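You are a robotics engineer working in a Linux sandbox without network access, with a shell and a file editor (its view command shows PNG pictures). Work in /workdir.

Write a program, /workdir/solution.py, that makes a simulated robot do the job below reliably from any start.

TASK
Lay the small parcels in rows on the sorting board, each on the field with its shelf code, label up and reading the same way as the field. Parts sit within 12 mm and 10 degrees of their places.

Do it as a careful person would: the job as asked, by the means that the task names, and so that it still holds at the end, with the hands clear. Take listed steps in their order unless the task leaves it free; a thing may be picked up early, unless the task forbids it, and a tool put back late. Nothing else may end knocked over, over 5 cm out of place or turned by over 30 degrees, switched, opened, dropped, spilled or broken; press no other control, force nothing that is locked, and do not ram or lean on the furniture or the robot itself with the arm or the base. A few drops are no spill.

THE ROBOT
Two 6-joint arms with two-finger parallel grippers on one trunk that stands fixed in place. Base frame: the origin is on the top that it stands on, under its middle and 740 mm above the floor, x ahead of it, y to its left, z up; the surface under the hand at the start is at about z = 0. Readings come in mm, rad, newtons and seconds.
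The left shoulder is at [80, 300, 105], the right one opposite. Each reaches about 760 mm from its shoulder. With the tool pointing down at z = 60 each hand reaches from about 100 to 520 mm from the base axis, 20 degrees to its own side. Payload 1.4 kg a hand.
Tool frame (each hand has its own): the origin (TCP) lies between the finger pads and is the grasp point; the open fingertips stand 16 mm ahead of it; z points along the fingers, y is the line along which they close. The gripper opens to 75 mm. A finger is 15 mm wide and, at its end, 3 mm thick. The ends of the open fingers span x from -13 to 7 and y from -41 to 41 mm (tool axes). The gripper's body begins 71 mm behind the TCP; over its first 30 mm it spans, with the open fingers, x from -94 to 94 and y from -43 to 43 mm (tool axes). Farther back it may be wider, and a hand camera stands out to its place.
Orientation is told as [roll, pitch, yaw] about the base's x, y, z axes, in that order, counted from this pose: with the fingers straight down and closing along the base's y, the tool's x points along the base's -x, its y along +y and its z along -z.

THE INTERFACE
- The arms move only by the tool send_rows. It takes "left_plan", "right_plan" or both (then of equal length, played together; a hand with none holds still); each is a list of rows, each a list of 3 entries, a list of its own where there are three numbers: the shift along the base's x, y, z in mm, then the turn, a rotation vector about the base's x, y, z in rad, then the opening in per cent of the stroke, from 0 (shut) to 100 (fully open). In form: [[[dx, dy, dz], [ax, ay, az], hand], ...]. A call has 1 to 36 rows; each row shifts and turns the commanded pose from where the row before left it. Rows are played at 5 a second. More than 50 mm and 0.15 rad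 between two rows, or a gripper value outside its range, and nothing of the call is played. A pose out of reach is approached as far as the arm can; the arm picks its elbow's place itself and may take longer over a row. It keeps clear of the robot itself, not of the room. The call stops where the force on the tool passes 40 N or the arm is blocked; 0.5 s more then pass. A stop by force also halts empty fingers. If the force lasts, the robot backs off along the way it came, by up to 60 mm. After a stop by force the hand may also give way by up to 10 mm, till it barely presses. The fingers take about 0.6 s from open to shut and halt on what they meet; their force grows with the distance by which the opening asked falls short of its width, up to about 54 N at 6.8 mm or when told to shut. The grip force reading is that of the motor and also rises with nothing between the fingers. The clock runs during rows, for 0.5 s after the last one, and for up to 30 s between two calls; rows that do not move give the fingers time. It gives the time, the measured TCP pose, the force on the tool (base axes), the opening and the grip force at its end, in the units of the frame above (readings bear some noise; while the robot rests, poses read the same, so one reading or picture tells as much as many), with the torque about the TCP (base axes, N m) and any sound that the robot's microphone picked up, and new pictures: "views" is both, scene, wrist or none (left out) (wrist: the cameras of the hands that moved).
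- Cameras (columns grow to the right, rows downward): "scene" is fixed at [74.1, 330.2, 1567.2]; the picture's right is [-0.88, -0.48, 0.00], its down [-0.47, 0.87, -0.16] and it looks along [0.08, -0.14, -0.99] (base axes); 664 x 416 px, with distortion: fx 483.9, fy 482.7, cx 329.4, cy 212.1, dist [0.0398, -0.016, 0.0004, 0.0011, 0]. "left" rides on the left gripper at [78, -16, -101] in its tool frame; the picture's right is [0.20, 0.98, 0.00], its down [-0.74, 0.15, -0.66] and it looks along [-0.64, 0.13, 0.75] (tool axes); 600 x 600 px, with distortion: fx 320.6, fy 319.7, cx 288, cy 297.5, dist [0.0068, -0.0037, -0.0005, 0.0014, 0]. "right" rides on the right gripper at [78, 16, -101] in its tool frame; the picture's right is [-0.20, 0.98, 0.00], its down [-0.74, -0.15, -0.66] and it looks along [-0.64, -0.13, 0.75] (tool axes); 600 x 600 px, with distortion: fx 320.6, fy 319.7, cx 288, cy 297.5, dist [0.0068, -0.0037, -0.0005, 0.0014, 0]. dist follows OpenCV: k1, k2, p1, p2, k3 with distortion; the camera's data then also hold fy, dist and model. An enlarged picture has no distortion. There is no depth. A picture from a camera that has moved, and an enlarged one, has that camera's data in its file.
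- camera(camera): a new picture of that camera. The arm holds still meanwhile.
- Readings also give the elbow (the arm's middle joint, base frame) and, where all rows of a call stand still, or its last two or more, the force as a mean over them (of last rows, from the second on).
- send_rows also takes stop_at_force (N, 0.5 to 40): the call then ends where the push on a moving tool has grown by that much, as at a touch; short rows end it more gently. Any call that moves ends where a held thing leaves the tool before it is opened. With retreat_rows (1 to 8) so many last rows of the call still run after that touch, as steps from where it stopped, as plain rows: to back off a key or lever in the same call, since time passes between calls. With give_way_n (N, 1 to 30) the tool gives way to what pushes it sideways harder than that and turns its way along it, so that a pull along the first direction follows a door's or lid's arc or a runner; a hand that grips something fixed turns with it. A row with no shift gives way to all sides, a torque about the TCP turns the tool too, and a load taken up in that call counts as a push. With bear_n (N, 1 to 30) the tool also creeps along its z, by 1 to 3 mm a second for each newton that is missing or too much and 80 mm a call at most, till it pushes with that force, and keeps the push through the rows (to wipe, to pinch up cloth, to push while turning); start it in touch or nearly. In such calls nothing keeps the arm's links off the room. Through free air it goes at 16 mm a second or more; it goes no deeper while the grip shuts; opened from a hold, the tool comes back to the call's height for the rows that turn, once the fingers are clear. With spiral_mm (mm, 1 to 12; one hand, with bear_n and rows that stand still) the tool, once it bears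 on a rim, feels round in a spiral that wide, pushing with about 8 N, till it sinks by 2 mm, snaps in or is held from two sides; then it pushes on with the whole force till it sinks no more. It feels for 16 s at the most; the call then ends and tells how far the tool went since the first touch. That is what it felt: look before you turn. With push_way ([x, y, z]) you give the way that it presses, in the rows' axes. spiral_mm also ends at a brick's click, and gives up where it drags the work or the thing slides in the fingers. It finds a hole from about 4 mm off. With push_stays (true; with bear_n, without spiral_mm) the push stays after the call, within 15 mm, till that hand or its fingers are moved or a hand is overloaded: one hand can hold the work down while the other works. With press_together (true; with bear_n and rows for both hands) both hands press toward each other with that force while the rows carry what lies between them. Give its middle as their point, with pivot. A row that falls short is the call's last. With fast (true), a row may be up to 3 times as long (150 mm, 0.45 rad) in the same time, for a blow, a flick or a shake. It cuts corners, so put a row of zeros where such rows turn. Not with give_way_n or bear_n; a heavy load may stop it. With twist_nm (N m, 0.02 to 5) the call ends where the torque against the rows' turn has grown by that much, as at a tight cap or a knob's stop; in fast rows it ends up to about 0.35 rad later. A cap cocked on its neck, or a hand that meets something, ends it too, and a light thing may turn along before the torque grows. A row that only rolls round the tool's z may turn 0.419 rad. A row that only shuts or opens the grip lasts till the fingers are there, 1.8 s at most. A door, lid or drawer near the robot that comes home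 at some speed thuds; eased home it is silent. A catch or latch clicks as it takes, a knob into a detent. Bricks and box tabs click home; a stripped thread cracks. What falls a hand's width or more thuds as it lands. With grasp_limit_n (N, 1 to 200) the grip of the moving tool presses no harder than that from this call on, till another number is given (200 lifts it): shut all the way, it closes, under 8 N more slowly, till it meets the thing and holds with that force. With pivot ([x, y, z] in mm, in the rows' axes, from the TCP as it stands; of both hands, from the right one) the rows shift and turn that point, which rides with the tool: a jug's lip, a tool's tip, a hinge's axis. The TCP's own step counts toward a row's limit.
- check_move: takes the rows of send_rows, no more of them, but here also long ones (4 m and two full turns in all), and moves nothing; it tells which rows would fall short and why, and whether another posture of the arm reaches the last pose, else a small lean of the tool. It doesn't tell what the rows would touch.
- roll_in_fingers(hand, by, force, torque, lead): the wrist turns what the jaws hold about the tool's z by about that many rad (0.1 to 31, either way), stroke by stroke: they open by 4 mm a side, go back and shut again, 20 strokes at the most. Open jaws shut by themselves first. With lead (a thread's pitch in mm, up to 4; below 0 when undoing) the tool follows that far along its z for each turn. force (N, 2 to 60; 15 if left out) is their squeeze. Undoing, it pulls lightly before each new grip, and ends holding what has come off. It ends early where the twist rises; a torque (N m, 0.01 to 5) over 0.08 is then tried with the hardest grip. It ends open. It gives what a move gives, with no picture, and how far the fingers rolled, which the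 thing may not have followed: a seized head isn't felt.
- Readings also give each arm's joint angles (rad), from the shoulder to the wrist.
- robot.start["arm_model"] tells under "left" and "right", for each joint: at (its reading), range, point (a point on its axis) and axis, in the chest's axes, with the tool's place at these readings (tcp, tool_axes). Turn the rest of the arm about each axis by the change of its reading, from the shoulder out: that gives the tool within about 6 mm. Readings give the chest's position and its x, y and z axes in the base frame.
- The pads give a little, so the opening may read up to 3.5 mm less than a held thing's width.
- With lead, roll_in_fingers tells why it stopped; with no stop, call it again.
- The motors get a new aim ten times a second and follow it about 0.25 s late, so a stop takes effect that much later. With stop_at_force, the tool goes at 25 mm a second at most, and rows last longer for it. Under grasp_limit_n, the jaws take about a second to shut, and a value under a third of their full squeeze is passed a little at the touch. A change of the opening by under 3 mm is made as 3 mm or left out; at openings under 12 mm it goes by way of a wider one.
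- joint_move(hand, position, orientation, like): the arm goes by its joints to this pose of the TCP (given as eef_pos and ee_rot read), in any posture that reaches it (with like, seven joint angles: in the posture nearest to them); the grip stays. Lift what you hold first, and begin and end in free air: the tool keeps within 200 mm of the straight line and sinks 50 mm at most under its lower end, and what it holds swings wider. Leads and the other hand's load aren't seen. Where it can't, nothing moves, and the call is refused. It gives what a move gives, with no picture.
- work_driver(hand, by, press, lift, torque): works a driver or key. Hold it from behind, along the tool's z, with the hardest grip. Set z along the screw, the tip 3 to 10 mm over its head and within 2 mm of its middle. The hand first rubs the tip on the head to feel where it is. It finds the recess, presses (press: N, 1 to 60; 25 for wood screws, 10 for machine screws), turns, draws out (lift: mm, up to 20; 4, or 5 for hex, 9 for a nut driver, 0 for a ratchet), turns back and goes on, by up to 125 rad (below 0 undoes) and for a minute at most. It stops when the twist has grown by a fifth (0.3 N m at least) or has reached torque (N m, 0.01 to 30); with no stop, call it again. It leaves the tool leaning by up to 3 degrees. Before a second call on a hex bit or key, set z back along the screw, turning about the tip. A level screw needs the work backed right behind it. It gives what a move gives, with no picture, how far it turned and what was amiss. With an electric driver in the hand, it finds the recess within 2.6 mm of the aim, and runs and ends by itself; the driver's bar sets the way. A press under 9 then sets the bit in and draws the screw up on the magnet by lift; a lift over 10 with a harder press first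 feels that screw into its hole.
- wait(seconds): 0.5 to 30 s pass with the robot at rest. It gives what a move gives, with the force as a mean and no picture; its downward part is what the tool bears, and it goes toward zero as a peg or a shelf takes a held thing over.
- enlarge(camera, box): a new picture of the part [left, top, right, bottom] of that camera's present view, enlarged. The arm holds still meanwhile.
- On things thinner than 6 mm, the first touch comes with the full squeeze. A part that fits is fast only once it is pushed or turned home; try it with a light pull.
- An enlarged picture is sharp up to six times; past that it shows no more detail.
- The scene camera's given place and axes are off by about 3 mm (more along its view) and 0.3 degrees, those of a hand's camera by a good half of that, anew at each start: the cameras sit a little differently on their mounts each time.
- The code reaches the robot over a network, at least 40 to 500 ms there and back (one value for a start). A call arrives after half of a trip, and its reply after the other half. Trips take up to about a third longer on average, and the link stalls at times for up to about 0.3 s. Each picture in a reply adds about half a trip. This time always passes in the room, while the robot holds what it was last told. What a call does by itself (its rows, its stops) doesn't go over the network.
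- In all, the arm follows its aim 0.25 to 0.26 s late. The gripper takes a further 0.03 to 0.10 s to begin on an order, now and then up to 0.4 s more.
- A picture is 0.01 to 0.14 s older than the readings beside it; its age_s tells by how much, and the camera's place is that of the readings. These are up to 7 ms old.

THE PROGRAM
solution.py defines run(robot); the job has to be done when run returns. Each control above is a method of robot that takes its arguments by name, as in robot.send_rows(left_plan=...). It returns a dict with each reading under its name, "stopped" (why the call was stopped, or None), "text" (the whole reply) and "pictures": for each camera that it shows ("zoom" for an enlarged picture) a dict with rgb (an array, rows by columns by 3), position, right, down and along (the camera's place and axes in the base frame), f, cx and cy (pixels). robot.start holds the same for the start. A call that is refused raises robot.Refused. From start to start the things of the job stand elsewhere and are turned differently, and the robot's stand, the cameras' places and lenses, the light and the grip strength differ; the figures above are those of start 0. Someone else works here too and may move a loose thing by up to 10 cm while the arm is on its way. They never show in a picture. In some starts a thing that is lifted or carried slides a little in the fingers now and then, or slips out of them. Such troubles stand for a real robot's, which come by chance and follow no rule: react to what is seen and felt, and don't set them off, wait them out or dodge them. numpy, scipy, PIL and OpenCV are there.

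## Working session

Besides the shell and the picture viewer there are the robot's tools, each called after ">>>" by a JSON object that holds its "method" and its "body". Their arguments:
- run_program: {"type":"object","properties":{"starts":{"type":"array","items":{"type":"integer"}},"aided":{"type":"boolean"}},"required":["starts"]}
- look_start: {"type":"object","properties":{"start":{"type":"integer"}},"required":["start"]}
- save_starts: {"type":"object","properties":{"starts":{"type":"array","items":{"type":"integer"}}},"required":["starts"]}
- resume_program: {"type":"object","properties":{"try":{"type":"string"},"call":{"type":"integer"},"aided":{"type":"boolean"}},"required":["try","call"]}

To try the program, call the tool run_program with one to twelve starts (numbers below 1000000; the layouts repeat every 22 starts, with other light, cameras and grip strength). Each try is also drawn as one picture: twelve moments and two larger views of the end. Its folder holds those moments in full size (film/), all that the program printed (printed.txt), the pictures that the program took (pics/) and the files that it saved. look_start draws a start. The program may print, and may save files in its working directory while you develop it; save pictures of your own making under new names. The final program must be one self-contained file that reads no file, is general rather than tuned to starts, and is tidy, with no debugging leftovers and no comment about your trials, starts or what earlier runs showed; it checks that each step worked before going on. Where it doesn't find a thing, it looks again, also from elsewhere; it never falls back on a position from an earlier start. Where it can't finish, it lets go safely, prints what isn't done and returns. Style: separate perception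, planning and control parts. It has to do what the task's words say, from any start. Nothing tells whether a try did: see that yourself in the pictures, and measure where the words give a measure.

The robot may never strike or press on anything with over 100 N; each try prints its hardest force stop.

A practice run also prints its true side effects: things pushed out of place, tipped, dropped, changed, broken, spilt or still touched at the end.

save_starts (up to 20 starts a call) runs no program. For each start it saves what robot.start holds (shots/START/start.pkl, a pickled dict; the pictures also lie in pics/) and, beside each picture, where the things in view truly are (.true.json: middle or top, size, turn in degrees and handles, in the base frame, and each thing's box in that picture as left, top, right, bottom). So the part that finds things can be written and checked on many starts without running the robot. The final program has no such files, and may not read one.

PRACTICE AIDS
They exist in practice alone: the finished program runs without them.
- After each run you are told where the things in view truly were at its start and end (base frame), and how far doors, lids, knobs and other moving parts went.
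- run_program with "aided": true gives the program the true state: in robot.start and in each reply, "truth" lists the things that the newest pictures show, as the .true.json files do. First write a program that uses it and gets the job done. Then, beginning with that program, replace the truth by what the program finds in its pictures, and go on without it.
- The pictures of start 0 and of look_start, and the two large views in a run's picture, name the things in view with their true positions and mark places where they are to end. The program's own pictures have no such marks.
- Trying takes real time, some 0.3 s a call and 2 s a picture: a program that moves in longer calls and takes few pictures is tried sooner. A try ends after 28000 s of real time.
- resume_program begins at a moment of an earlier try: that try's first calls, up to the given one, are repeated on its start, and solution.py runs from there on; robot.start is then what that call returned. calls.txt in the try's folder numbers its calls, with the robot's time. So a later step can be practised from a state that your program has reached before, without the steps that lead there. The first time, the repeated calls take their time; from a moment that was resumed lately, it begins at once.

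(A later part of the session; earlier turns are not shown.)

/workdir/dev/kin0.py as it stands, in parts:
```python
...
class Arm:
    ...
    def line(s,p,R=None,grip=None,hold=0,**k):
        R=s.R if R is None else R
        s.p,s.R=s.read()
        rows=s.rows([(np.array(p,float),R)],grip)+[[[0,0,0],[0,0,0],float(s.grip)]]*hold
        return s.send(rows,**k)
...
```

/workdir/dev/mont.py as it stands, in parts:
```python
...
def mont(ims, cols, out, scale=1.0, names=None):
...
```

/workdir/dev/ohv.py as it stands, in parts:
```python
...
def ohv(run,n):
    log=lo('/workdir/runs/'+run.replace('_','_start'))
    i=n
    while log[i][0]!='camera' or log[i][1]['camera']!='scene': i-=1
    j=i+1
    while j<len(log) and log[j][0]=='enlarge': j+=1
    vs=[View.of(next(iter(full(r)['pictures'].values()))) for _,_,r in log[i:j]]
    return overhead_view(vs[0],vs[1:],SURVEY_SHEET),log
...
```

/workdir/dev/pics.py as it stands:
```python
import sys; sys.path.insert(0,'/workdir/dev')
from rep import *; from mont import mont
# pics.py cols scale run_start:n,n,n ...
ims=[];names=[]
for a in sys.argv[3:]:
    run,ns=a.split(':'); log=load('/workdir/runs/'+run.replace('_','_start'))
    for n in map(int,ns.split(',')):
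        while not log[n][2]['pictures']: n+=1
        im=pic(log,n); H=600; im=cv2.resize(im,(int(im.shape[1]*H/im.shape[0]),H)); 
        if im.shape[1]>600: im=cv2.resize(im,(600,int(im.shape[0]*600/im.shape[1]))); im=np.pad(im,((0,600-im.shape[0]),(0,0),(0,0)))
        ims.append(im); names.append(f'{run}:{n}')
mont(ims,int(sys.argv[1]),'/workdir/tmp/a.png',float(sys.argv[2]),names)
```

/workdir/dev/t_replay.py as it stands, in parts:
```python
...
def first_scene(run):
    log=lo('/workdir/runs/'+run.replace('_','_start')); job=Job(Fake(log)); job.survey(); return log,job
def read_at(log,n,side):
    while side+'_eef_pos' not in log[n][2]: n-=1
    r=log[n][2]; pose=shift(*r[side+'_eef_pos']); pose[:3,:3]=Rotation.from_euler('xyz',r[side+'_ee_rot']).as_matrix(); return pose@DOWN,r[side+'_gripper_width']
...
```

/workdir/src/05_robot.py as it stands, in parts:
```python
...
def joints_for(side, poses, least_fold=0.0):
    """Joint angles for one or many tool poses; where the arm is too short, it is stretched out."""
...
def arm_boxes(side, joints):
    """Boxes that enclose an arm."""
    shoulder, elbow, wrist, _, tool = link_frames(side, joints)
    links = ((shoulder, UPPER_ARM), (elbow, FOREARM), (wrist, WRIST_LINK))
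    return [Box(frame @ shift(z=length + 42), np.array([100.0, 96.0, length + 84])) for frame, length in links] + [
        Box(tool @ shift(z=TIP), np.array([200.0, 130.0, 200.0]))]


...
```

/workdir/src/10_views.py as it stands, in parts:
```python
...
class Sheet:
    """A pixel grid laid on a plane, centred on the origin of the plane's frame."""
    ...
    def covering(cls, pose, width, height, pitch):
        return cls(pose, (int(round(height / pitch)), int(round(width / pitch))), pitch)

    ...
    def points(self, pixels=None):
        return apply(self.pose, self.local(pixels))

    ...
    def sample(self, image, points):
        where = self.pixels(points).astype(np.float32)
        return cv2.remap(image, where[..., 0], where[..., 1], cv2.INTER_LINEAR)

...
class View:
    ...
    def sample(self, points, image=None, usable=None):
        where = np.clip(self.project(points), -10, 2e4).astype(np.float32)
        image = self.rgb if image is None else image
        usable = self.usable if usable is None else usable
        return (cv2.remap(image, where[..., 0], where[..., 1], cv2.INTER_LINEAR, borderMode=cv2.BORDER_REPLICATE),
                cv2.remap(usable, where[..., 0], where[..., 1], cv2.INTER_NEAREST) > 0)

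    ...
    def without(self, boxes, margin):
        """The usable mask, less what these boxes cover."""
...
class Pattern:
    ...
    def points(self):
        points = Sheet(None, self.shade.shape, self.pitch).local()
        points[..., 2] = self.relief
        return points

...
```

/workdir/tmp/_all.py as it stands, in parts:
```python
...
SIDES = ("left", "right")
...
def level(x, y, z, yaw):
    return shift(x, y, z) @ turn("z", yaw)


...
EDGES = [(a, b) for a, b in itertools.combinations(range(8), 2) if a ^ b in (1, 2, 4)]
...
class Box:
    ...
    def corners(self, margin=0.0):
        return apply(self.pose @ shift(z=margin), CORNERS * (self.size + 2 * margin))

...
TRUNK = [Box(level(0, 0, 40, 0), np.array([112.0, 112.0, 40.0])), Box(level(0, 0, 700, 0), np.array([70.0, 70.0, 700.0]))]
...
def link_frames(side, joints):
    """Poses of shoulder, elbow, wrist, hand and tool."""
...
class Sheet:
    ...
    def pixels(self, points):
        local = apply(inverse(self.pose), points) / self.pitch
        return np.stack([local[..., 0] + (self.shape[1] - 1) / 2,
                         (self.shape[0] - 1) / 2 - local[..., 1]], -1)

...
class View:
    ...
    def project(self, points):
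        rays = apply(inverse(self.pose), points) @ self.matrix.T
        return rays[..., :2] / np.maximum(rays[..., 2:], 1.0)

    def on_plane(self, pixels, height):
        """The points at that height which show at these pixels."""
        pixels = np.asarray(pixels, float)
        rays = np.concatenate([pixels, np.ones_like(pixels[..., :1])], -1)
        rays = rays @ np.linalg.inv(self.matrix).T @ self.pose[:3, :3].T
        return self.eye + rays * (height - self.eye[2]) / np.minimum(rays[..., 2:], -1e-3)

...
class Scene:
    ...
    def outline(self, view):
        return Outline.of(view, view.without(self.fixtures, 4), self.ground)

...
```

```bash
cd /workdir; cat src/20_table.py; cat dev/ohv.py; python3 dev/pics.py 2 1.0 016_49:79,125
```

```text
# ======================================================================================
# Perception: cloth and board
# ======================================================================================

TABLE_FRAME = level(260.0, 0.0, 0.0, np.pi / 2)
SURVEY_SHEET = Sheet.covering(TABLE_FRAME, 1860, 720, 0.75)
MAP_SHEET = Sheet.covering(TABLE_FRAME, 1860, 720, 1.5)
WORK_AREA = Sheet.covering(TABLE_FRAME, 1800, 560, 5.0).points().reshape(-1, 3)
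BOARD_TOP = 5.0
RAIL_SIZE = (14.0, 22.0)


def cloth_mask(colour, seen, pitch):
    """Where the cloth's green checks lie. The palest things in view tell the picture's colour cast."""
    paleness = colour.min(-1)
    colour = colour - np.median(colour[seen & (paleness >= np.percentile(paleness[seen], 88))], 0)
    green = blur(colour[..., 1] - np.maximum(colour[..., 0], colour[..., 2] - 0.1), 2.0 / pitch)
    return morph(green > 0.45 * np.percentile(green[seen], 88), cv2.MORPH_OPEN, 5 / pitch)


def repeat_pattern(colour, weight):
    """Continues a cloth's repeating pattern over the whole image from the pixels with weight."""
    green = (colour[..., 1] - colour[..., 0])[::2, ::2]
    green = (green - masked_blur(green, weight[::2, ::2], 20)) * weight[::2, ::2]
    spectrum = np.abs(np.fft.fft2(green, (1024, 2048)))
    waves = np.stack(np.meshgrid(np.fft.fftfreq(1024), np.fft.fftfreq(2048), indexing="ij"), -1)
    spectrum[np.linalg.norm(waves, axis=-1) < 0.015] = 0
    grid = np.stack(np.meshgrid(*map(np.arange, colour.shape[:2]), indexing="ij"), -1) / 2.0
    u, v = (grid / grid.max((0, 1)) * 2 - 1).transpose(2, 0, 1)
    terms = np.stack([np.ones_like(u), u, v, u * u, u * v, v * v], -1).astype(np.float32)
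    bins, cell = 48, 0
    for _ in range(2):
        wave = waves[np.unravel_index(spectrum.argmax(), spectrum.shape)]
        spectrum[np.abs(waves @ wave) > 0.5 * np.linalg.norm(waves, axis=-1) * np.linalg.norm(wave)] = 0
        phase = 2 * np.pi * grid @ wave
        for _ in range(3):
            beat = green * np.exp(-1j * phase[::2, ::2])
            beat = (blur(beat.real, 22) + 1j * blur(beat.imag, 22))[::5, ::5].ravel()
            trust = np.abs(beat) ** 3
            mean = np.angle((beat * trust).sum())
            rest = np.angle(beat * np.exp(-1j * mean))
            design = terms[::10, ::10].reshape(-1, 6) * trust[:, None]
            phase = phase + mean + terms @ np.linalg.lstsq(design, rest * trust, rcond=None)[0]
        cell = cell * bins + np.floor(phase / (2 * np.pi) * bins).astype(int) % bins
    trust = weight.astype(np.float32)
    for _ in range(4):
        total = np.bincount(cell.ravel(), trust.ravel(), bins * bins) + 1e-6
        tile = np.stack([np.bincount(cell.ravel(), (colour[..., c] * trust).ravel(), bins * bins) / total
                         for c in range(3)], -1)
        model = tile[cell].astype(np.float32)
        trust = weight / (1 + (np.linalg.norm(hue(colour) - hue(model), axis=-1) / 0.08) ** 4)
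    return model


def hue(colour):
    """Two colour axes that shade doesn't change: greenness, and blueness apart from it."""
    green = colour[..., 1] - colour[..., 0]
    return np.stack([green, 2.0 * (colour[..., 2] - colour[..., 0] - 0.7 * green)], -1)


@dataclass(eq=False)
class Board:
    plate: Box
    rail: Box
    fields: dict

    def floor_at(self, pose):
        """The height of what a thing at this pose lies on."""
        return BOARD_TOP if self.plate.distance(np.r_[pose[:2, 3], BOARD_TOP]) < 0.5 else 0.0


def find_fields(view):
    """Poses and sizes of the outlined, empty fields."""
    sheet = Sheet(shift(z=BOARD_TOP) @ SURVEY_SHEET.pose, SURVEY_SHEET.shape, SURVEY_SHEET.pitch)
    rgb, seen = view.sample(sheet.points().astype(np.float32))
    colour = log_colour(blur(rgb, 0.6))
    line = cv2.morphologyEx(colour[..., 0], cv2.MORPH_BLACKHAT, disc(4)) > 0.11
    pale = ~morph(line, cv2.MORPH_DILATE, 1) & seen
    found = []
    for contour in cv2.findContours(pale.astype(np.uint8), cv2.RETR_LIST, cv2.CHAIN_APPROX_SIMPLE)[0]:
        rectangle = cv2.minAreaRect(contour)
        pose, size = sheet.frame_of(rectangle)
        if 55 < size[0] < 100 and 100 < size[1] < 150 and cv2.contourArea(contour) > 0.94 * np.prod(rectangle[1]):
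            found.append((pose, size + 3.0))
    if found:
        usual = np.median([size for _, size in found], 0)
        found = [(pose, size) for pose, size in found if np.abs(size - usual).max() < 3]
    return found


def find_board(view):
    """The board with the pose of each field under its code, or None unless every field reads."""
    found = find_fields(view)
    if len(found) < 4:
        return None
    centres = np.array([pose[:3, 3] for pose, _ in found])
    size = np.median([size for _, size in found], 0)
    yaw = np.angle(sum(np.exp(2j * yaw_of(pose)) for pose, _ in found)) / 2
    best, best_score = None, 0.0
    for heading in (yaw, yaw + np.pi):
        local = apply(turn("z", -heading), centres)[:, :2]
        index = np.zeros_like(local)
        for axis in range(2):
            apart = np.abs(local[:, None, axis] - local[None, :, axis])
            near = apart[(apart > 0.9 * size[axis]) & (apart < 1.6 * size[axis])]
            if len(near):
                index[:, axis] = np.round((local[:, axis] - local[:, axis].min()) / np.median(near))
        lattice = np.linalg.lstsq(np.c_[index, np.ones(len(index))], centres, rcond=None)[0]
        heading = np.arctan2(lattice[0, 1], lattice[0, 0])
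        columns, rows = index.max(0).astype(int) + 1
        fields, score = {}, 0.0
        for row in range(rows):
            poses = [level(*(np.array([column, row, 1]) @ lattice), heading) for column in range(columns)]
            codes, merit = read_row(view, [pose @ shift(y=-size[1] / 2 - 13) for pose in poses])
            fields.update(zip(codes, poses))
            score += merit
        if len(fields) == rows * columns and score > best_score:
            span = np.linalg.norm(lattice[:2], axis=1) * (columns - 1, rows - 1) + size + (20, 35)
            middle = level(*(np.array([(columns - 1) / 2, (rows - 1) / 2, 1]) @ lattice), heading) @ shift(y=-9)
            rail = middle @ shift(y=span[1] / 2 + RAIL_SIZE[0] / 2 - 2, z=RAIL_SIZE[1] - BOARD_TOP)
            best = Board(Box(middle, np.r_[span, BOARD_TOP]), Box(rail, np.r_[span[0], RAIL_SIZE]), fields)
            best_score = score
    return best


class Ground:
    """How the bare table and the empty board look from above; the hand cameras are located on it."""

    def __init__(self, view, board, hidden):
        self.board, sheet = board, MAP_SHEET
        points = sheet.points().astype(np.float32)
        on_board = board.plate.distance(points) < 0.5
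        points[on_board, 2] = BOARD_TOP
        rgb, seen = view.sample(points, blur(view.rgb, 0.8), view.without(hidden + [board.rail], 6))
        colour = log_colour(rgb)
        cloth = morph(cloth_mask(colour, seen, sheet.pitch), cv2.MORPH_CLOSE, 14) & seen & ~on_board
        model = repeat_pattern(colour, cloth)
        green, checks = (contrast(hue(c)[..., 0], seen & ~on_board, 4) for c in (colour, model))
        alike = (blur(green * checks, 10) > 0.5) & cloth
        self.table = self._extent(morph(alike, cv2.MORPH_OPEN, 8) | on_board, hue(colour)[..., 0] - hue(model)[..., 0])
        bare = seen & ~on_board & (np.linalg.norm(hue(colour) - hue(model), axis=-1) < 0.2) & alike
        model += masked_blur(colour - model, bare, 40)
        self.colour = np.where(on_board[..., None], colour, model)
        self.height = points[..., 2].copy()
        self.known = (self.table.distance(sheet.points()) < 0.01) & (seen | ~on_board)
        self.known &= board.rail.distance(sheet.points() + (0, 0, 1)) > 3

    @staticmethod
    def _extent(mask, excess_green):
        mask = morph(mask, cv2.MORPH_DILATE, 8) & (np.abs(blur(excess_green, 1)) < 0.15) | mask
        pose, size = MAP_SHEET.frame_of(cv2.minAreaRect(np.argwhere(morph(mask, cv2.MORPH_OPEN, 6))[:, ::-1]))
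        return Box(pose, np.r_[size, 40.0])

    def pattern(self, centre, radius=220):
        """The part of the map around a point, and its pose."""
        reach = int(radius / MAP_SHEET.pitch)
        middle = np.clip(MAP_SHEET.pixels(centre)[::-1], 0, np.array(MAP_SHEET.shape) - 1).astype(int)
        rows, columns = (np.arange(max(m - reach, 0), min(m + reach, n)) for m, n in zip(middle, MAP_SHEET.shape))
        window = np.ix_(rows, columns)
        pattern = Pattern(self.colour[window][..., :2].mean(-1), self.known[window], MAP_SHEET.pitch, self.height[window])
        return pattern, MAP_SHEET.pose @ shift(*MAP_SHEET.local((columns.mean(), rows.mean())))

    def locate(self, view, usable, reach):
        """The correction to a hand camera's pose, within a reach, that makes its view agree with the map, or None."""
        ahead = view.pose[:2, 2] / max(np.linalg.norm(view.pose[:2, 2]), 0.5)
        pattern, pose = self.pattern(np.r_[view.eye[:2] + 110 * ahead, 0.0])
        for yaw in (None, 0.0, -0.08, 0.08):
            start = pose if yaw is None else pattern.search(view, usable, pose @ turn("z", yaw), reach)
            fit = pattern.fit(view, usable, start, (20, 20, 10, 0.08, 0.08, 0.08), (5, 3, 1.5))
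            distance, angle = gap(pose, fit.pose)
            if fit.doubt is None:
                break
            if fit.agreement > 0.66 and np.all(fit.doubt < (1, 1, 1.5, 0.015, 0.015, 0.01)) and distance < reach and angle < 0.1 + reach / 400:
                return pose @ inverse(fit.pose)
        return None


"""Overhead view of a survey: RUN_START CALL [x0 x1 y0 y1]"""
import sys; sys.path.insert(0,'/workdir/dev')
from t_replay import *
def ohv(run,n):
    log=lo('/workdir/runs/'+run.replace('_','_start'))
    i=n
    while log[i][0]!='camera' or log[i][1]['camera']!='scene': i-=1
    j=i+1
    while j<len(log) and log[j][0]=='enlarge': j+=1
    vs=[View.of(next(iter(full(r)['pictures'].values()))) for _,_,r in log[i:j]]
    return overhead_view(vs[0],vs[1:],SURVEY_SHEET),log
if __name__=='__main__':
    view,log=ohv(sys.argv[1],int(sys.argv[2]))
    x0,x1,y0,y1=map(float,sys.argv[3:7]) if len(sys.argv)>3 else (-50,560,-850,900)
    sh=Sheet.covering(level((x0+x1)/2,(y0+y1)/2,42,-np.pi/2),y1-y0,x1-x0,max((y1-y0)/1400,0.35))
    cv2.imwrite('/workdir/tmp/a.png',view.sample(sh.points())[0][...,::-1])
```

View /workdir/tmp/a.png

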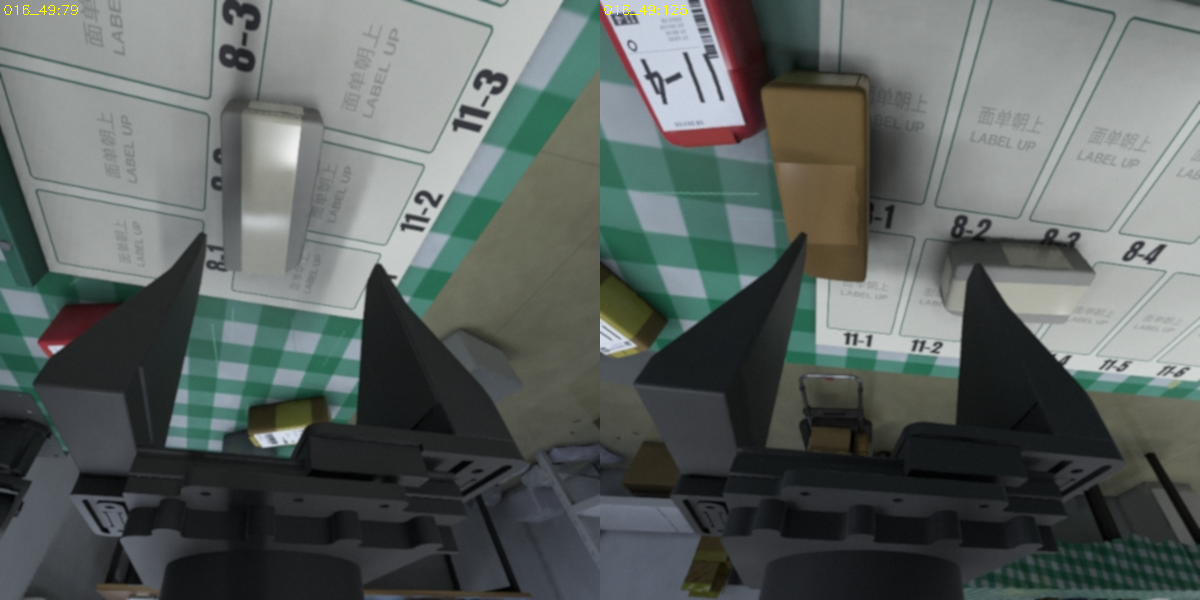

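```bash
cd /workdir; cat > tmp/ev.py <<'E'
import sys; sys.path.insert(0,'/workdir/dev')
from ohv import *
log,job=first_scene('016_49')
sc=job.scene
ims=[]
for n in (91,333,1194):
    view,_=ohv('016_49',n)
    view.usable=view.without(TRUNK,0)
    o=sc.outline(view)
    sh=Sheet.covering(level(310,200,20,-np.pi/2),600,400,1.0)
    ims.append(view.sample(sh.points())[0])
    ev=o.view.sample(sh.points(),np.dstack([(o.evidence*127+128).astype(np.uint8)]*3))[0]
    ims.append(ev)
mont(ims,2,'/workdir/tmp/a.png',1.0,[str(i) for i in range(6)])
E
python3 tmp/ev.py; cat src/10_views.py
```

```text
# ======================================================================================
# Perception: views and planar alignment
# ======================================================================================

def blur(image, sigma):
    return cv2.GaussianBlur(image.astype(np.float32), (0, 0), sigma)


def masked_blur(image, weight, sigma):
    weight = weight.astype(np.float32)
    if image.ndim == 3:
        return blur(image * weight[..., None], sigma) / (blur(weight, sigma)[..., None] + 1e-6)
    return blur(image * weight, sigma) / (blur(weight, sigma) + 1e-6)


def disc(radius):
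    size = 2 * int(round(radius)) + 1
    return cv2.getStructuringElement(cv2.MORPH_ELLIPSE, (size, size))


def morph(mask, operation, radius):
    return cv2.morphologyEx(mask.astype(np.uint8), operation, disc(radius)) > 0


def log_colour(rgb):
    return np.log(rgb.astype(np.float32) + 6.0)


def fill_hull(image, pixels, value):
    hull = cv2.convexHull(np.clip(pixels, -2e4, 2e4).astype(np.float32))
    cv2.fillConvexPoly(image, np.round(hull).astype(np.int32), value)


@dataclass(eq=False)
class Sheet:
    """A pixel grid laid on a plane, centred on the origin of the plane's frame."""
    pose: np.ndarray
    shape: tuple
    pitch: float

    @classmethod
    def covering(cls, pose, width, height, pitch):
        return cls(pose, (int(round(height / pitch)), int(round(width / pitch))), pitch)

    def local(self, pixels=None):
        if pixels is None:
            pixels = np.stack(np.meshgrid(np.arange(self.shape[1]), np.arange(self.shape[0])), -1)
        pixels = np.asarray(pixels, np.float32)
        x = (pixels[..., 0] - (self.shape[1] - 1) / 2) * self.pitch
        y = ((self.shape[0] - 1) / 2 - pixels[..., 1]) * self.pitch
        return np.stack([x, y, np.zeros_like(x)], -1)

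    def points(self, pixels=None):
        return apply(self.pose, self.local(pixels))

    def pixels(self, points):
        local = apply(inverse(self.pose), points) / self.pitch
        return np.stack([local[..., 0] + (self.shape[1] - 1) / 2,
                         (self.shape[0] - 1) / 2 - local[..., 1]], -1)

    def sample(self, image, points):
        where = self.pixels(points).astype(np.float32)
        return cv2.remap(image, where[..., 0], where[..., 1], cv2.INTER_LINEAR)

    def frame_of(self, rectangle):
        """Pose and size of an OpenCV rotated rectangle, with y along its longer side."""
        centre, size, angle = rectangle
        yaw = -np.radians(angle) + (np.pi / 2 if size[0] > size[1] else 0.0)
        return self.pose @ level(*self.local(centre), yaw), np.sort(size) * self.pitch


class View:
    """A picture without lens distortion, with its camera's pose and a mask of the usable pixels."""

    def __init__(self, rgb, pose, matrix, usable=None):
        self.rgb, self.pose, self.matrix = rgb, pose, matrix
        self.usable = np.ones(rgb.shape[:2], np.uint8) if usable is None else usable

    @classmethod
    def of(cls, picture):
        left, _, right = np.linalg.svd(np.array([picture["right"], picture["down"], picture["along"]]).T)
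        pose = shift(*picture["position"])
        pose[:3, :3] = left @ right
        matrix = np.array([[picture["f"], 0, picture["cx"]],
                           [0, picture.get("fy", picture["f"]), picture["cy"]], [0, 0, 1]], float)
        rgb = np.ascontiguousarray(picture["rgb"])
        usable = np.zeros(rgb.shape[:2], np.uint8)
        usable[2:-2, 2:-2] = 1
        if picture.get("dist") is not None:
            lens = np.array(picture["dist"], float)
            rgb, usable = cv2.undistort(rgb, matrix, lens), cv2.undistort(usable, matrix, lens)
        return cls(rgb, pose, matrix, usable)

    @classmethod
    def from_hand(cls, picture, read, tool, opening):
        """A hand camera's view, moved with the tool from its read pose to a better one, less the gripper."""
        view = cls.of(picture)
        view.pose = tool @ inverse(read) @ view.pose
        view.usable[int(view.project(apply(tool, (10, 0, -66)))[1]):] = 0
        for finger in finger_points(opening):
            fill_hull(view.usable, view.project(apply(tool, finger)), 0)
        view.usable = cv2.erode(view.usable, disc(6))
        return view

    @property
    def eye(self):
        return self.pose[:3, 3]

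    @cached_property
    def shade(self):
        return log_colour(blur(self.rgb[..., :2].mean(-1), 0.8))

    def project(self, points):
        rays = apply(inverse(self.pose), points) @ self.matrix.T
        return rays[..., :2] / np.maximum(rays[..., 2:], 1.0)

    def on_plane(self, pixels, height):
        """The points at that height which show at these pixels."""
        pixels = np.asarray(pixels, float)
        rays = np.concatenate([pixels, np.ones_like(pixels[..., :1])], -1)
        rays = rays @ np.linalg.inv(self.matrix).T @ self.pose[:3, :3].T
        return self.eye + rays * (height - self.eye[2]) / np.minimum(rays[..., 2:], -1e-3)

    def sample(self, points, image=None, usable=None):
        where = np.clip(self.project(points), -10, 2e4).astype(np.float32)
        image = self.rgb if image is None else image
        usable = self.usable if usable is None else usable
        return (cv2.remap(image, where[..., 0], where[..., 1], cv2.INTER_LINEAR, borderMode=cv2.BORDER_REPLICATE),
                cv2.remap(usable, where[..., 0], where[..., 1], cv2.INTER_NEAREST) > 0)

    def coarseness(self, pose, points):
        """Most mm a pixel with which points of a frame's plane, given in that frame, are seen."""
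        eye = apply(inverse(pose), self.eye)
        depth = apply(inverse(self.pose) @ pose, points)[..., 2]
        slant = np.linalg.norm(points - eye, axis=-1) / max(eye[2], 1e-3)
        return np.where(depth > 0, depth * slant / self.matrix[0, 0], np.inf)

    def without(self, boxes, margin):
        """The usable mask, less what these boxes cover."""
        usable = self.usable.copy()
        for box in boxes:
            corners = box.corners(margin)
            depth = apply(inverse(self.pose), corners)[:, 2] - 20
            cuts = [(corners[b] * depth[a] - corners[a] * depth[b]) / (depth[a] - depth[b])
                    for a, b in EDGES if depth[a] * depth[b] < 0]
            if depth.max() > 0:
                fill_hull(usable, self.project(np.vstack([corners[depth > 0], *cuts])), 0)
        return usable


def overhead_view(overview, tiles, sheet):
    """Joins enlarged tiles of one camera to a single view straight down whose pixels are the sheet's."""
    points = sheet.points().astype(np.float32)
    coarse, seen = overview.sample(points)
    rgb, sharp = coarse.copy(), np.zeros(sheet.shape, np.uint8)
    for tile in tiles:
        height, width = tile.rgb.shape[:2]
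        outline = sheet.pixels(tile.on_plane([[0, 0], [width, 0], [0, height], [width, height]], 0.0))
        low = np.maximum(outline.min(0), 0).astype(int)
        high = np.minimum(outline.max(0), sheet.shape[::-1]).astype(int)
        if np.any(high - low < 8):
            continue
        window = np.s_[low[1]:high[1], low[0]:high[0]]
        fine, inside = tile.sample(points[window])
        both = inside & seen[window]
        if both.any():
            gain = coarse[window][both].mean(0) / np.maximum(fine[both].mean(0), 1.0)
            rgb[window][inside] = np.clip(fine[inside] * gain, 0, 255)
            sharp[window][inside] = 1
    pose = sheet.pose @ turn("x", np.pi)
    pose[:3, 3] = overview.eye
    focal, (cx, cy) = overview.eye[2] / sheet.pitch, sheet.pixels(overview.eye)
    return View(rgb, pose, np.array([[focal, 0, cx], [0, focal, cy], [0, 0, 1]]), sharp)


def tile_boxes(view, points, pitch):
    """Boxes to enlarge so that the points are seen at about this many mm a pixel."""
    height, width = view.rgb.shape[:2]
    pixels = view.project(points)
    pixels = pixels[np.all((pixels >= 0) & (pixels < (width, height)), 1)]
    size = np.array([width, height]) / np.clip(view.eye[2] / view.matrix[0, 0] / pitch, 1.0, 6.0)
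    boxes = []

    def spans(values, length):
        count = int(np.ptp(values) // (length - 6)) + 1
        edges = np.linspace(values.min(), values.max(), count + 1)
        return zip(edges[:-1], edges[1:])

    for top, bottom in spans(pixels[:, 1], size[1]) if len(pixels) else ():
        band = pixels[(pixels[:, 1] >= top - 3) & (pixels[:, 1] <= bottom + 3), 0]
        for left, right in spans(band, size[0]) if len(band) else ():
            corner = np.clip((np.array([left + right, top + bottom]) - size) / 2, 0, (width, height) - size)
            boxes.append([float(v) for v in (*corner, *(corner + size))])
    return boxes


def contrast(image, mask, sigma):
    """Detail of about the given scale, freed from shading and exposure."""
    detail = masked_blur(image, mask, sigma) - masked_blur(image, mask, 3.5 * sigma)
    return detail / np.sqrt(masked_blur(detail * detail, mask, 5 * sigma) + 0.02 ** 2) * mask


@dataclass(eq=False)
class Fit:
    """Where a pattern was found, how much of it agreed, the area in view and the doubt left in the pose."""
    pose: np.ndarray
    agreement: float = 0.0
    area: float = 0.0
    doubt: np.ndarray = None


@dataclass(eq=False)
class Pattern:
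    """Log brightness of a nearly flat surface on a grid centred on its own frame."""
    shade: np.ndarray
    mask: np.ndarray
    pitch: float
    relief: object = 0.0

    @cached_property
    def points(self):
        points = Sheet(None, self.shade.shape, self.pitch).local()
        points[..., 2] = self.relief
        return points

    @property
    def area(self):
        return self.mask.sum() * self.pitch ** 2

    def search(self, view, usable, pose, reach):
        """The pose, shifted in its plane by up to the reach, at which the view is most like the pattern."""
        margin = int(reach / self.pitch)
        sheet = Sheet(pose, tuple(n + 2 * margin for n in self.shade.shape), self.pitch)
        seen, mask = view.sample(sheet.points(), view.shade, usable)
        mask &= view.coarseness(pose, sheet.local()) < 3 * self.pitch
        likeness = cv2.matchTemplate(contrast(seen, mask, 3), contrast(self.shade, self.mask, 3), cv2.TM_CCORR)
        row, column = np.unravel_index(likeness.argmax(), likeness.shape)
        return pose @ shift((column - margin) * self.pitch, (margin - row) * self.pitch) if likeness.any() else pose

    def fit(self, view, usable, pose, spread, scales):
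        """Moves the pose, whose six parts are known to the given spread, until the view shows the pattern there."""
        prior, stiffness = pose, np.diag(1.0 / np.square(spread))
        sharp = self.mask & (view.coarseness(pose, self.points) < 2.2 * self.pitch)
        for sigma in scales:
            for _ in range(6):
                seen, mask = view.sample(apply(pose, self.points), view.shade, usable)
                mask &= sharp
                if mask.sum() < 400:
                    return Fit(prior)
                information, pull, agreement = self._equations(
                    contrast(self.shade, mask, sigma), contrast(seen, mask, sigma), mask, sigma,
                    apply(inverse(pose), view.eye))
                step = np.linalg.solve(information + stiffness, pull + stiffness @ to_step(inverse(pose) @ prior))
                pose = pose @ from_step(step)
                if np.abs(step * [1, 1, 1, 100, 100, 100]).max() < 0.06 * sigma * self.pitch:
                    break
        doubt = np.sqrt(np.diag(np.linalg.inv(information + stiffness)))
        return Fit(pose, agreement, mask.sum() * self.pitch ** 2, doubt)

    def _equations(self, model, seen, mask, sigma, eye):
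        window = 4 * sigma
        energy = blur(model * model + seen * seen, window) / 2 + 0.02
        likeness = blur(model * seen, window) / energy
        inner = morph(mask, cv2.MORPH_ERODE, max(1.0, sigma))
        strength = (model * model)[inner]
        agreement = float((strength * np.clip(likeness[inner], 0, 1)).sum() / (strength.sum() + 1e-6))
        rows, columns = np.gradient((model + seen) / 2, self.pitch)
        weight = (np.clip(likeness + 0.15, 0, 1) ** 3 * inner)[::2, ::2]
        used = weight > 0.01
        gx, gy, error, points = (a[::2, ::2][used] for a in (columns, -rows, model - seen, self.points))
        gz = (gx * (points[:, 0] - eye[0]) + gy * (points[:, 1] - eye[1])) / eye[2]
        slope = np.stack([gx, gy, gz], 1)
        jacobian = np.hstack([slope, np.cross(points, slope)])
        weighted = jacobian * (weight[used] / (2.0 * sigma * sigma))[:, None]
        return weighted.T @ jacobian, weighted.T @ error, agreement
```

View /workdir/tmp/a.png

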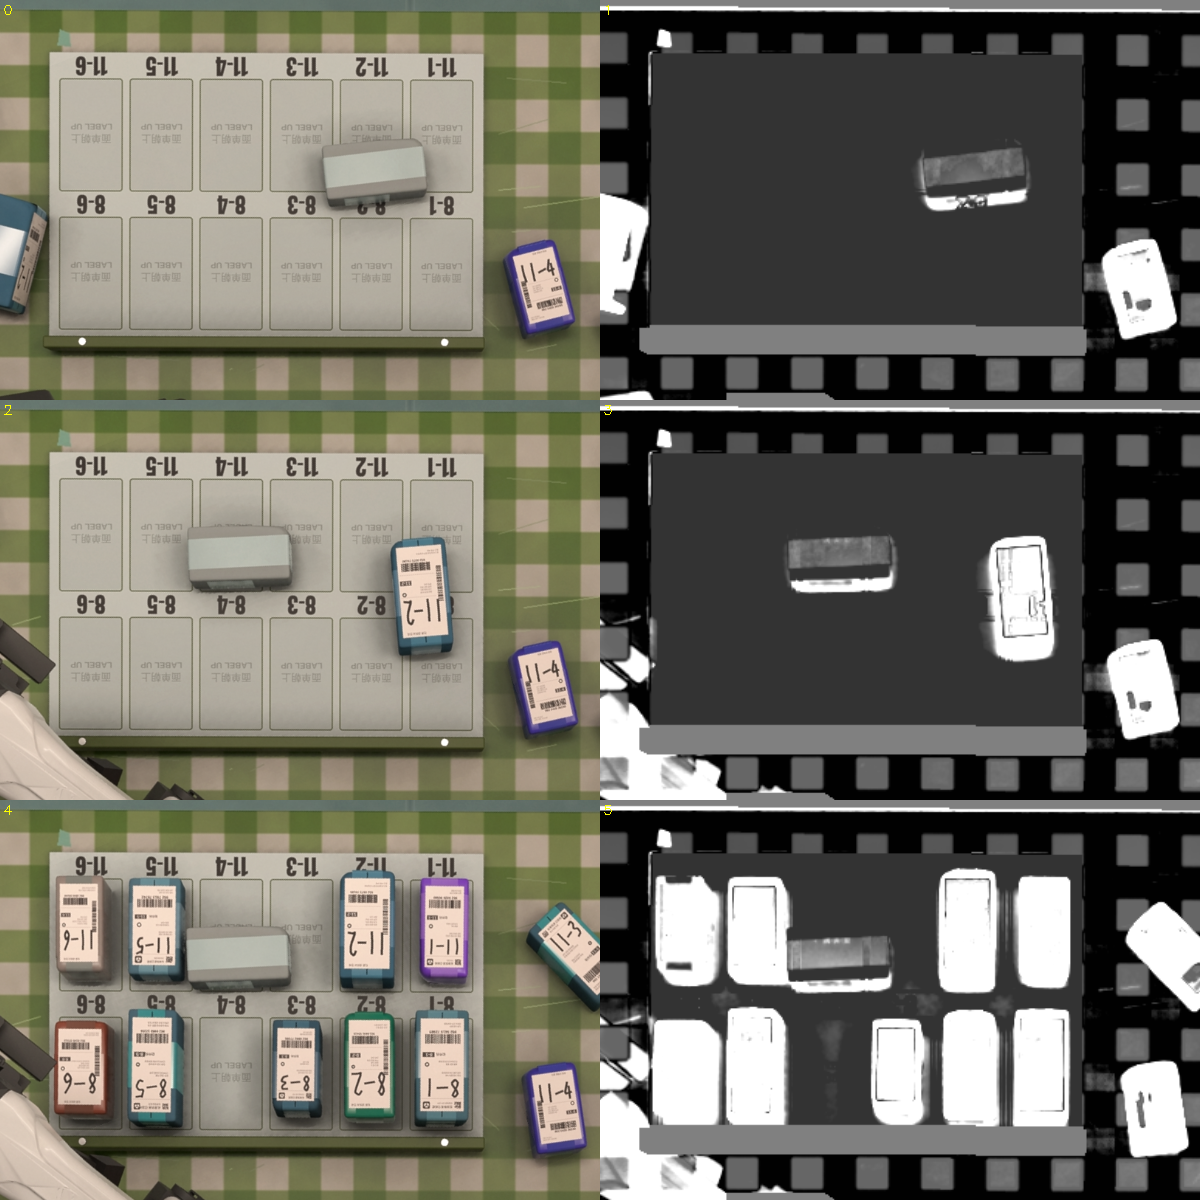

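```bash
cd /workdir; cat src/05_robot.py | sed -n 1,165p; cat > tmp/ev2.py <<'E'
import sys; sys.path.insert(0,'/workdir/dev')
from ohv import *
ims=[]
for run,n in (('016_49',14),('016_49',26)):
    view,log=ohv(run,n)
    hidden=TRUNK+[b for s in SIDES for b in arm_boxes(s,joints_for(s,read_at(log,n,s)[0]))]
    us=view.without(hidden,0)
    sh=Sheet.covering(level(220,100,42,-np.pi/2),1700,700,1.25)
    im,m=view.sample(sh.points(),usable=us)
    im=im.copy(); cs=cv2.findContours(m.astype(np.uint8),cv2.RETR_LIST,cv2.CHAIN_APPROX_SIMPLE)[0]; cv2.drawContours(im,cs,-1,(255,0,0),1)
    ims.append(im)
cv2.imwrite('/workdir/tmp/a.png',np.vstack(ims)[...,::-1])
E
python3 tmp/ev2.py
```

```text
# ======================================================================================
# Geometry: the robot
# ======================================================================================

UPPER_ARM, FOREARM, WRIST_LINK, SHOULDER_OFFSET, ELBOW_BEND = 264.1, 252.2, 73.9, 20.0, 0.2399
WRIST_TO_TOOL = shift(44.0, 0.0, 166.4)
MOUNTS = {"left": np.array([60.0, 300.0, 105.0]), "right": np.array([60.0, -300.0, 105.0])}
MIRROR = {"left": 1.0, "right": -1.0}
OTHER = {"left": "right", "right": "left"}
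# Joints: swing, shoulder, elbow, wrist pitch, wrist lean and tool roll.
# Near full stretch the arm tracks badly, so plans keep the elbow bent, and rows keep it a little bent.
JOINT_LOW = np.array([-2.58, -1.53, ELBOW_BEND + 0.45, -1.53, -1.53, -2.05])
JOINT_HIGH = np.array([2.58, 2.05, 3.05, 1.53, 1.53, 2.05])
LEAST_FOLD = 0.33
# Postures of the left arm, out of the other's way and the scene camera's; the right one mirrors them.
PARKS = (np.array([2.0, 0.15, 1.35, 1.3, 0.0, 0.0]), np.array([0.9, -0.5, 1.95, 1.3, 0.0, 0.0]))
STROKE, TIP = 75.0, 16.0
# A finger's sections: the distance from its end, its span along the tool's x and its thickness.
FINGER = np.array([(0, -13, 7, 3), (15, -25, 7, 5), (30, -37, 8, 8), (45, -49, 8, 12), (62, -62, 8, 25), (82, -78, 8, 27)], float)
TRUNK = [Box(level(0, 0, 40, 0), np.array([112.0, 112.0, 40.0])), Box(level(0, 0, 700, 0), np.array([70.0, 70.0, 700.0]))]
FOOTINGS = [Box(level(*mount[:2], height, 0), np.array([*size, height])) for mount in MOUNTS.values()
            for size, height in (((76.0, 204.0), 22.0), ((80.0, 80.0), 150.0))]
# Balls, in the left tool's frame, that the robot keeps clear of the arms' feet and of the upper arms.
HAND_BALLS = np.array([(84, -19, -119, 21), (71, -18, -107, 21)] + [(x, sign * y, z, radius) for sign in (1, -1) for x, y, z, radius in (
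    (3, 40, -2, 14), (-27, 27, -32, 34), (-2, 52, -60, 21), (-50, 37, -67, 37), (-86, 68, -64, 11))], float)


def link_frames(side, joints):
    """Poses of shoulder, elbow, wrist, hand and tool."""
    swing, shoulder, elbow, pitch, lean, roll = joints.T
    frames = [shift(*MOUNTS[side]) @ turn("z", swing) @ shift(x=SHOULDER_OFFSET) @ turn("y", shoulder)]
    frames.append(frames[-1] @ shift(z=UPPER_ARM) @ turn("y", elbow - ELBOW_BEND))
    frames.append(frames[-1] @ shift(z=FOREARM) @ turn("y", pitch + ELBOW_BEND))
    frames.append(frames[-1] @ shift(z=WRIST_LINK) @ turn("y", -np.pi) @ turn("x", lean) @ turn("z", roll) @ DOWN)
    return frames + [frames[-1] @ WRIST_TO_TOOL]


def forward(side, joints):
    return link_frames(side, joints)[-1]


def joints_for(side, poses, least_fold=0.0):
    """Joint angles for one or many tool poses; where the arm is too short, it is stretched out."""
    hand = poses @ inverse(WRIST_TO_TOOL) @ DOWN
    x, y, z = np.moveaxis(hand[..., :3, 3] - MOUNTS[side], -1, 0)
    swing = np.arctan2(y, x)
    cos, sin = np.cos(swing)[..., None], np.sin(swing)[..., None]
    outward, across = cos * hand[..., 0, :3] + sin * hand[..., 1, :3], cos * hand[..., 1, :3] - sin * hand[..., 0, :3]
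    pitch = np.pi + np.arctan2(outward[..., 2], hand[..., 2, 2])
    r, z = np.hypot(x, y) - SHOULDER_OFFSET - WRIST_LINK * np.sin(pitch), z - WRIST_LINK * np.cos(pitch)
    fold = (r * r + z * z - UPPER_ARM ** 2 - FOREARM ** 2) / (2 * UPPER_ARM * FOREARM)
    fold = np.arccos(np.clip(fold, -1, np.cos(least_fold)))
    shoulder = np.arctan2(r, z) - np.arctan2(FOREARM * np.sin(fold), UPPER_ARM + FOREARM * np.cos(fold))
    elbow = fold + ELBOW_BEND
    return np.stack([swing, shoulder, elbow, pitch - shoulder - elbow, -np.arcsin(np.clip(across[..., 2], -1, 1)),
                     np.arctan2(across[..., 0], across[..., 1])], -1)


def limit_room(joints):
    return np.minimum(joints - JOINT_LOW, JOINT_HIGH - joints).min(-1)


def mirrored(side, posture):
    return posture * (MIRROR[side], 1, 1, 1, 1, 1)


def joint_room(side, joints):
    """How far each posture is from the joints' limits and from where the robot holds the arm off itself."""
    room, close = limit_room(joints), (joints[:, 2] > 1.95) | (joints[:, 0] * MIRROR[side] < -1.1)
    if close.any():
        shoulder, elbow, *_, tool = link_frames(side, joints[close])
        pole = np.linalg.norm(apply_each(elbow, np.linspace(0, (0, 0, FOREARM), 8))[..., :2], axis=-1).min(1) - 44
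        balls = apply_each(tool, HAND_BALLS[:, :3] * (1, MIRROR[side], 1))
        gaps = [Box(level(*mount[:2], 52, 0), np.array([28.0, 166.0, 200.0])).distance(balls) - 20 for mount in MOUNTS.values()]
        for frame in (shoulder, link_frames(OTHER[side], mirrored(OTHER[side], PARKS[0])[None])[0]):
            local = (balls - frame[:, None, :3, 3]) @ frame[:, :3, :3]
            local[..., 2] -= np.clip(local[..., 2], 0, UPPER_ARM)
            gaps.append(np.linalg.norm(local, axis=-1) - 41)
        clear = (np.min(gaps, 0) - HAND_BALLS[:, 3]).min(1)
        room[close] = np.minimum(room[close], (np.minimum(clear, pole) - 4) / 150)
    return room


def attainable(side, pose):
    """The pose, or one near it that the joints allow."""
    joints = joints_for(side, pose, LEAST_FOLD)
    return forward(side, np.clip(joints, JOINT_LOW * (1, 1, 0, 1, 1, 1), JOINT_HIGH))


def finger_points(opening):
    """Points on each finger, in the tool's frame."""
    finger = np.array([(x, opening / 2 + y, TIP - back) for back, low, high, thickness in FINGER
                       for x in np.linspace(low, high, 2 + int((high - low) // 22)) for y in (0.0, thickness)])
    return finger, finger * (1, -1, 1)


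def hand_points(side, opening):
    """Points on fingers, body and camera, in the tool's frame."""
    body = list(itertools.product(np.linspace(-94, 6, 5), np.linspace(-43, 43, 4), (-71, -110, -160)))
    camera = np.array(list(itertools.product((-20, 20), repeat=3))) + (78, -16 * MIRROR[side], -104)
    return np.vstack([*finger_points(opening), body, camera, [(45, -10 * MIRROR[side], -100)]])


def arm_boxes(side, joints):
    """Boxes that enclose an arm."""
    shoulder, elbow, wrist, _, tool = link_frames(side, joints)
    links = ((shoulder, UPPER_ARM), (elbow, FOREARM), (wrist, WRIST_LINK))
    return [Box(frame @ shift(z=length + 42), np.array([100.0, 96.0, length + 84])) for frame, length in links] + [
        Box(tool @ shift(z=TIP), np.array([200.0, 130.0, 200.0]))]


class Calibration:
    """Learns from located pictures where an arm's tool truly is for a pose that its motors read."""

    # Likely sizes of the errors: the base's pose, each joint's zero, three sags and the tool's place.
    SPREAD = np.array([6.0, 6.0, 3.0, 0.006, 0.006, 0.008] + [0.035] * 6 + [0.02] * 3 + [1.5] * 3)
    NOISE = np.array([1.2, 1.2, 1.2, 0.007, 0.007, 0.007])

    def __init__(self, side):
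        self.side, self.samples = side, []
        self.errors, self.rest = np.zeros(len(self.SPREAD)), np.zeros(6)

    @staticmethod
    def _offsets(joints, errors):
        """What the joints are off by: a fixed part, and the sag under the weight that each one bears."""
        levers = np.sin(np.cumsum(joints[..., 1:4], -1) - (0, ELBOW_BEND, 0)) * (0.9, 0.85, 0.5)
        offsets = np.broadcast_to(errors[6:12], joints.shape).copy()
        offsets[..., 1:4] += errors[12:15] * np.cumsum(levers[..., ::-1], -1)[..., ::-1]
        return offsets

    def _model(self, joints, errors):
        return from_step(errors[:6]) @ forward(self.side, joints + self._offsets(joints, errors)) @ shift(*errors[15:])

    def learn(self, read, true):
        joints = joints_for(self.side, read)
        self.samples = self.samples[-19:] + [(joints, true)]

        def misses(errors):
            return np.concatenate([difference(self._model(q, errors), pose) / self.NOISE for q, pose in self.samples])

        miss = misses(self.errors)
        slopes = np.transpose([(miss - misses(self.errors + 0.1 * step)) / 0.1 for step in np.diag(self.SPREAD)])
        scaled, trust = np.zeros(len(self.SPREAD)), np.ones(len(miss))
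        for _ in range(4):
            weighted = slopes.T * trust
            scaled = np.linalg.solve(weighted @ slopes + np.eye(len(scaled)), weighted @ miss - self.errors / self.SPREAD)
            trust = 1 / (1 + ((miss - slopes @ scaled) / 3) ** 2)
        self.errors = self.errors + scaled * self.SPREAD
        self.rest = difference(self._model(joints, self.errors), true)

    def true(self, read):
        if not self.samples:
            return read
        nearness = np.exp(-np.sum(np.square(np.divide(gap(read, self.samples[-1][1]), (200.0, 0.8)))))
        return moved(self._model(joints_for(self.side, read), self.errors), nearness * self.rest)

    def joints(self, poses):
        """About what the joints must read for one or many true poses."""
        joints = joints_for(self.side, inverse(from_step(self.errors[:6])) @ poses @ shift(*-self.errors[15:]))
        return joints - self._offsets(joints, self.errors)

    def read(self, true):
        """The pose to ask of the motors for a true pose."""
        read = forward(self.side, self.joints(true))
        return moved(read, difference(self.true(read), true))
```

View /workdir/tmp/a.png

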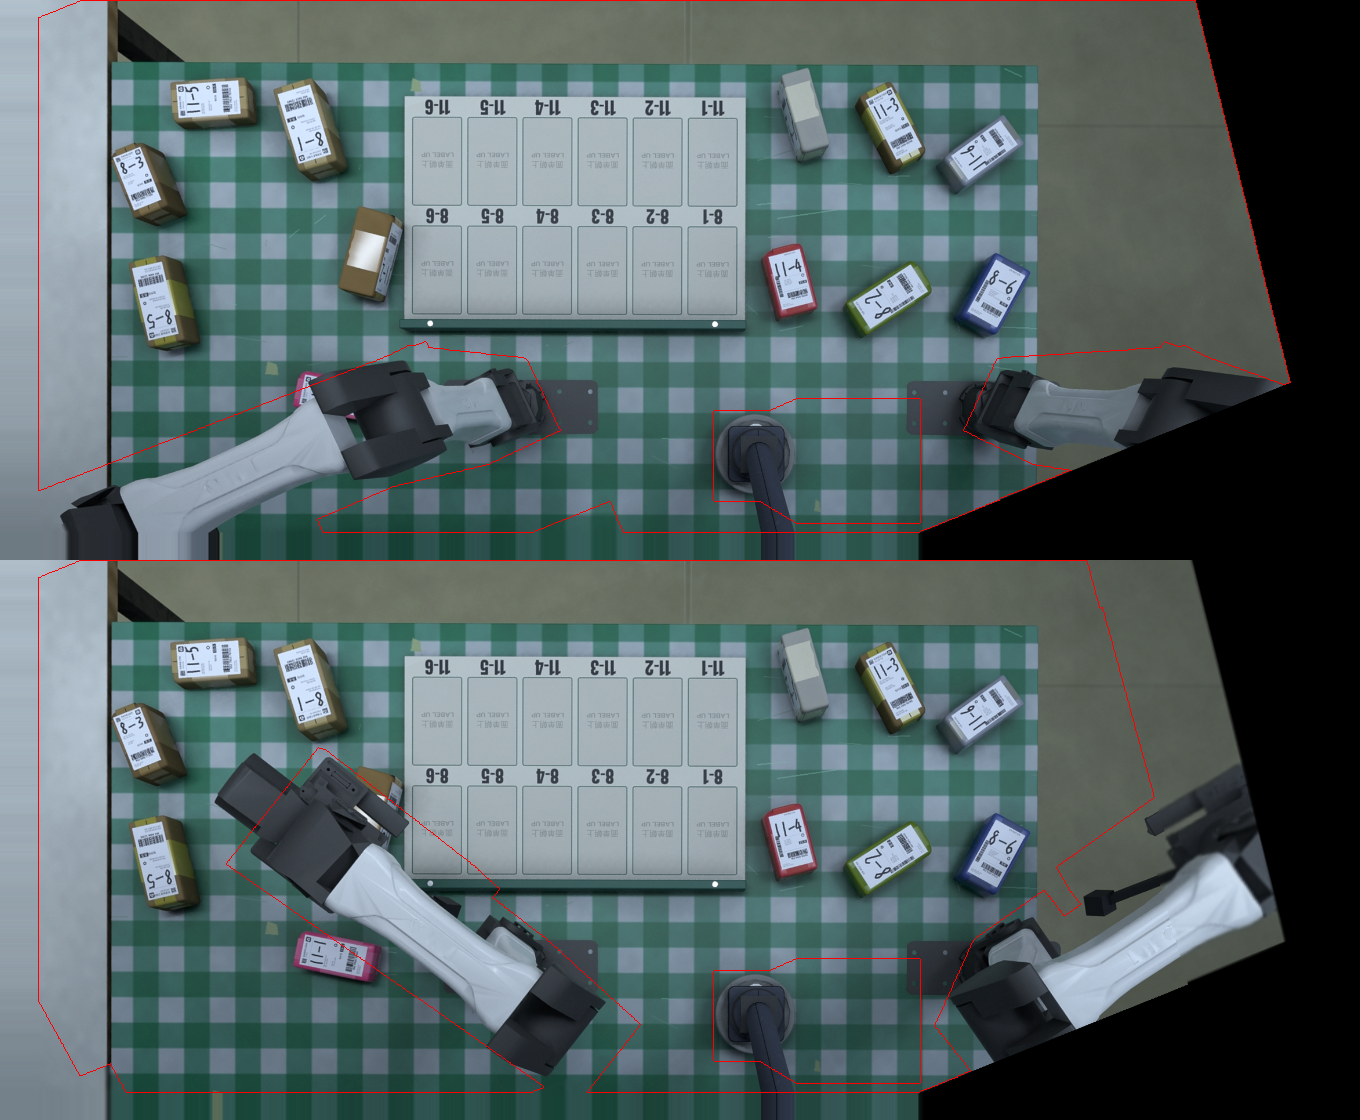

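```bash
cd /workdir; cat > tmp/ev3.py <<'E'
import sys; sys.path.insert(0,'/workdir/dev')
from ohv import *
ims=[]
for run,n in (('016_49',26),):
    view,log=ohv(run,n)
    for s,c in (('left',(180,480)),('right',(180,-450))):
        q=joints_for(s,read_at(log,n,s)[0]); print(q)
        sh=Sheet.covering(level(*c,42,-np.pi/2),600,600,0.9)
        im,m=view.sample(sh.points()); im=im.copy()
        fr=link_frames(s,q)
        def px(p): return tuple(sh.pixels(view.on_plane(view.project(p),42)).round().astype(int))
        for b,col in zip(arm_boxes(s,q),((255,0,0),(0,255,0),(0,0,255),(255,255,0))):
            cs=b.corners()
            for a,bb in EDGES: cv2.line(im,px(cs[a]),px(cs[bb]),col,1)
        for f in fr:
            for ax,col in zip(range(3),((255,0,0),(0,255,0),(0,0,255))):
                cv2.line(im,px(f[:3,3]),px(f[:3,3]+30*f[:3,ax]),col,2)
        ims.append(im)
cv2.imwrite('/workdir/tmp/a.png',np.hstack(ims)[...,::-1])
E
python3 tmp/ev3.py
```

```text
[ 9.02244148e-01 -4.91381600e-01  1.93473013e+00  1.30324413e+00
 -9.39502694e-05 -2.25348055e-04]
[-9.01797329e-01 -4.95198375e-01  1.93591270e+00  1.30286878e+00
  9.83545602e-04 -4.79601910e-03]
```

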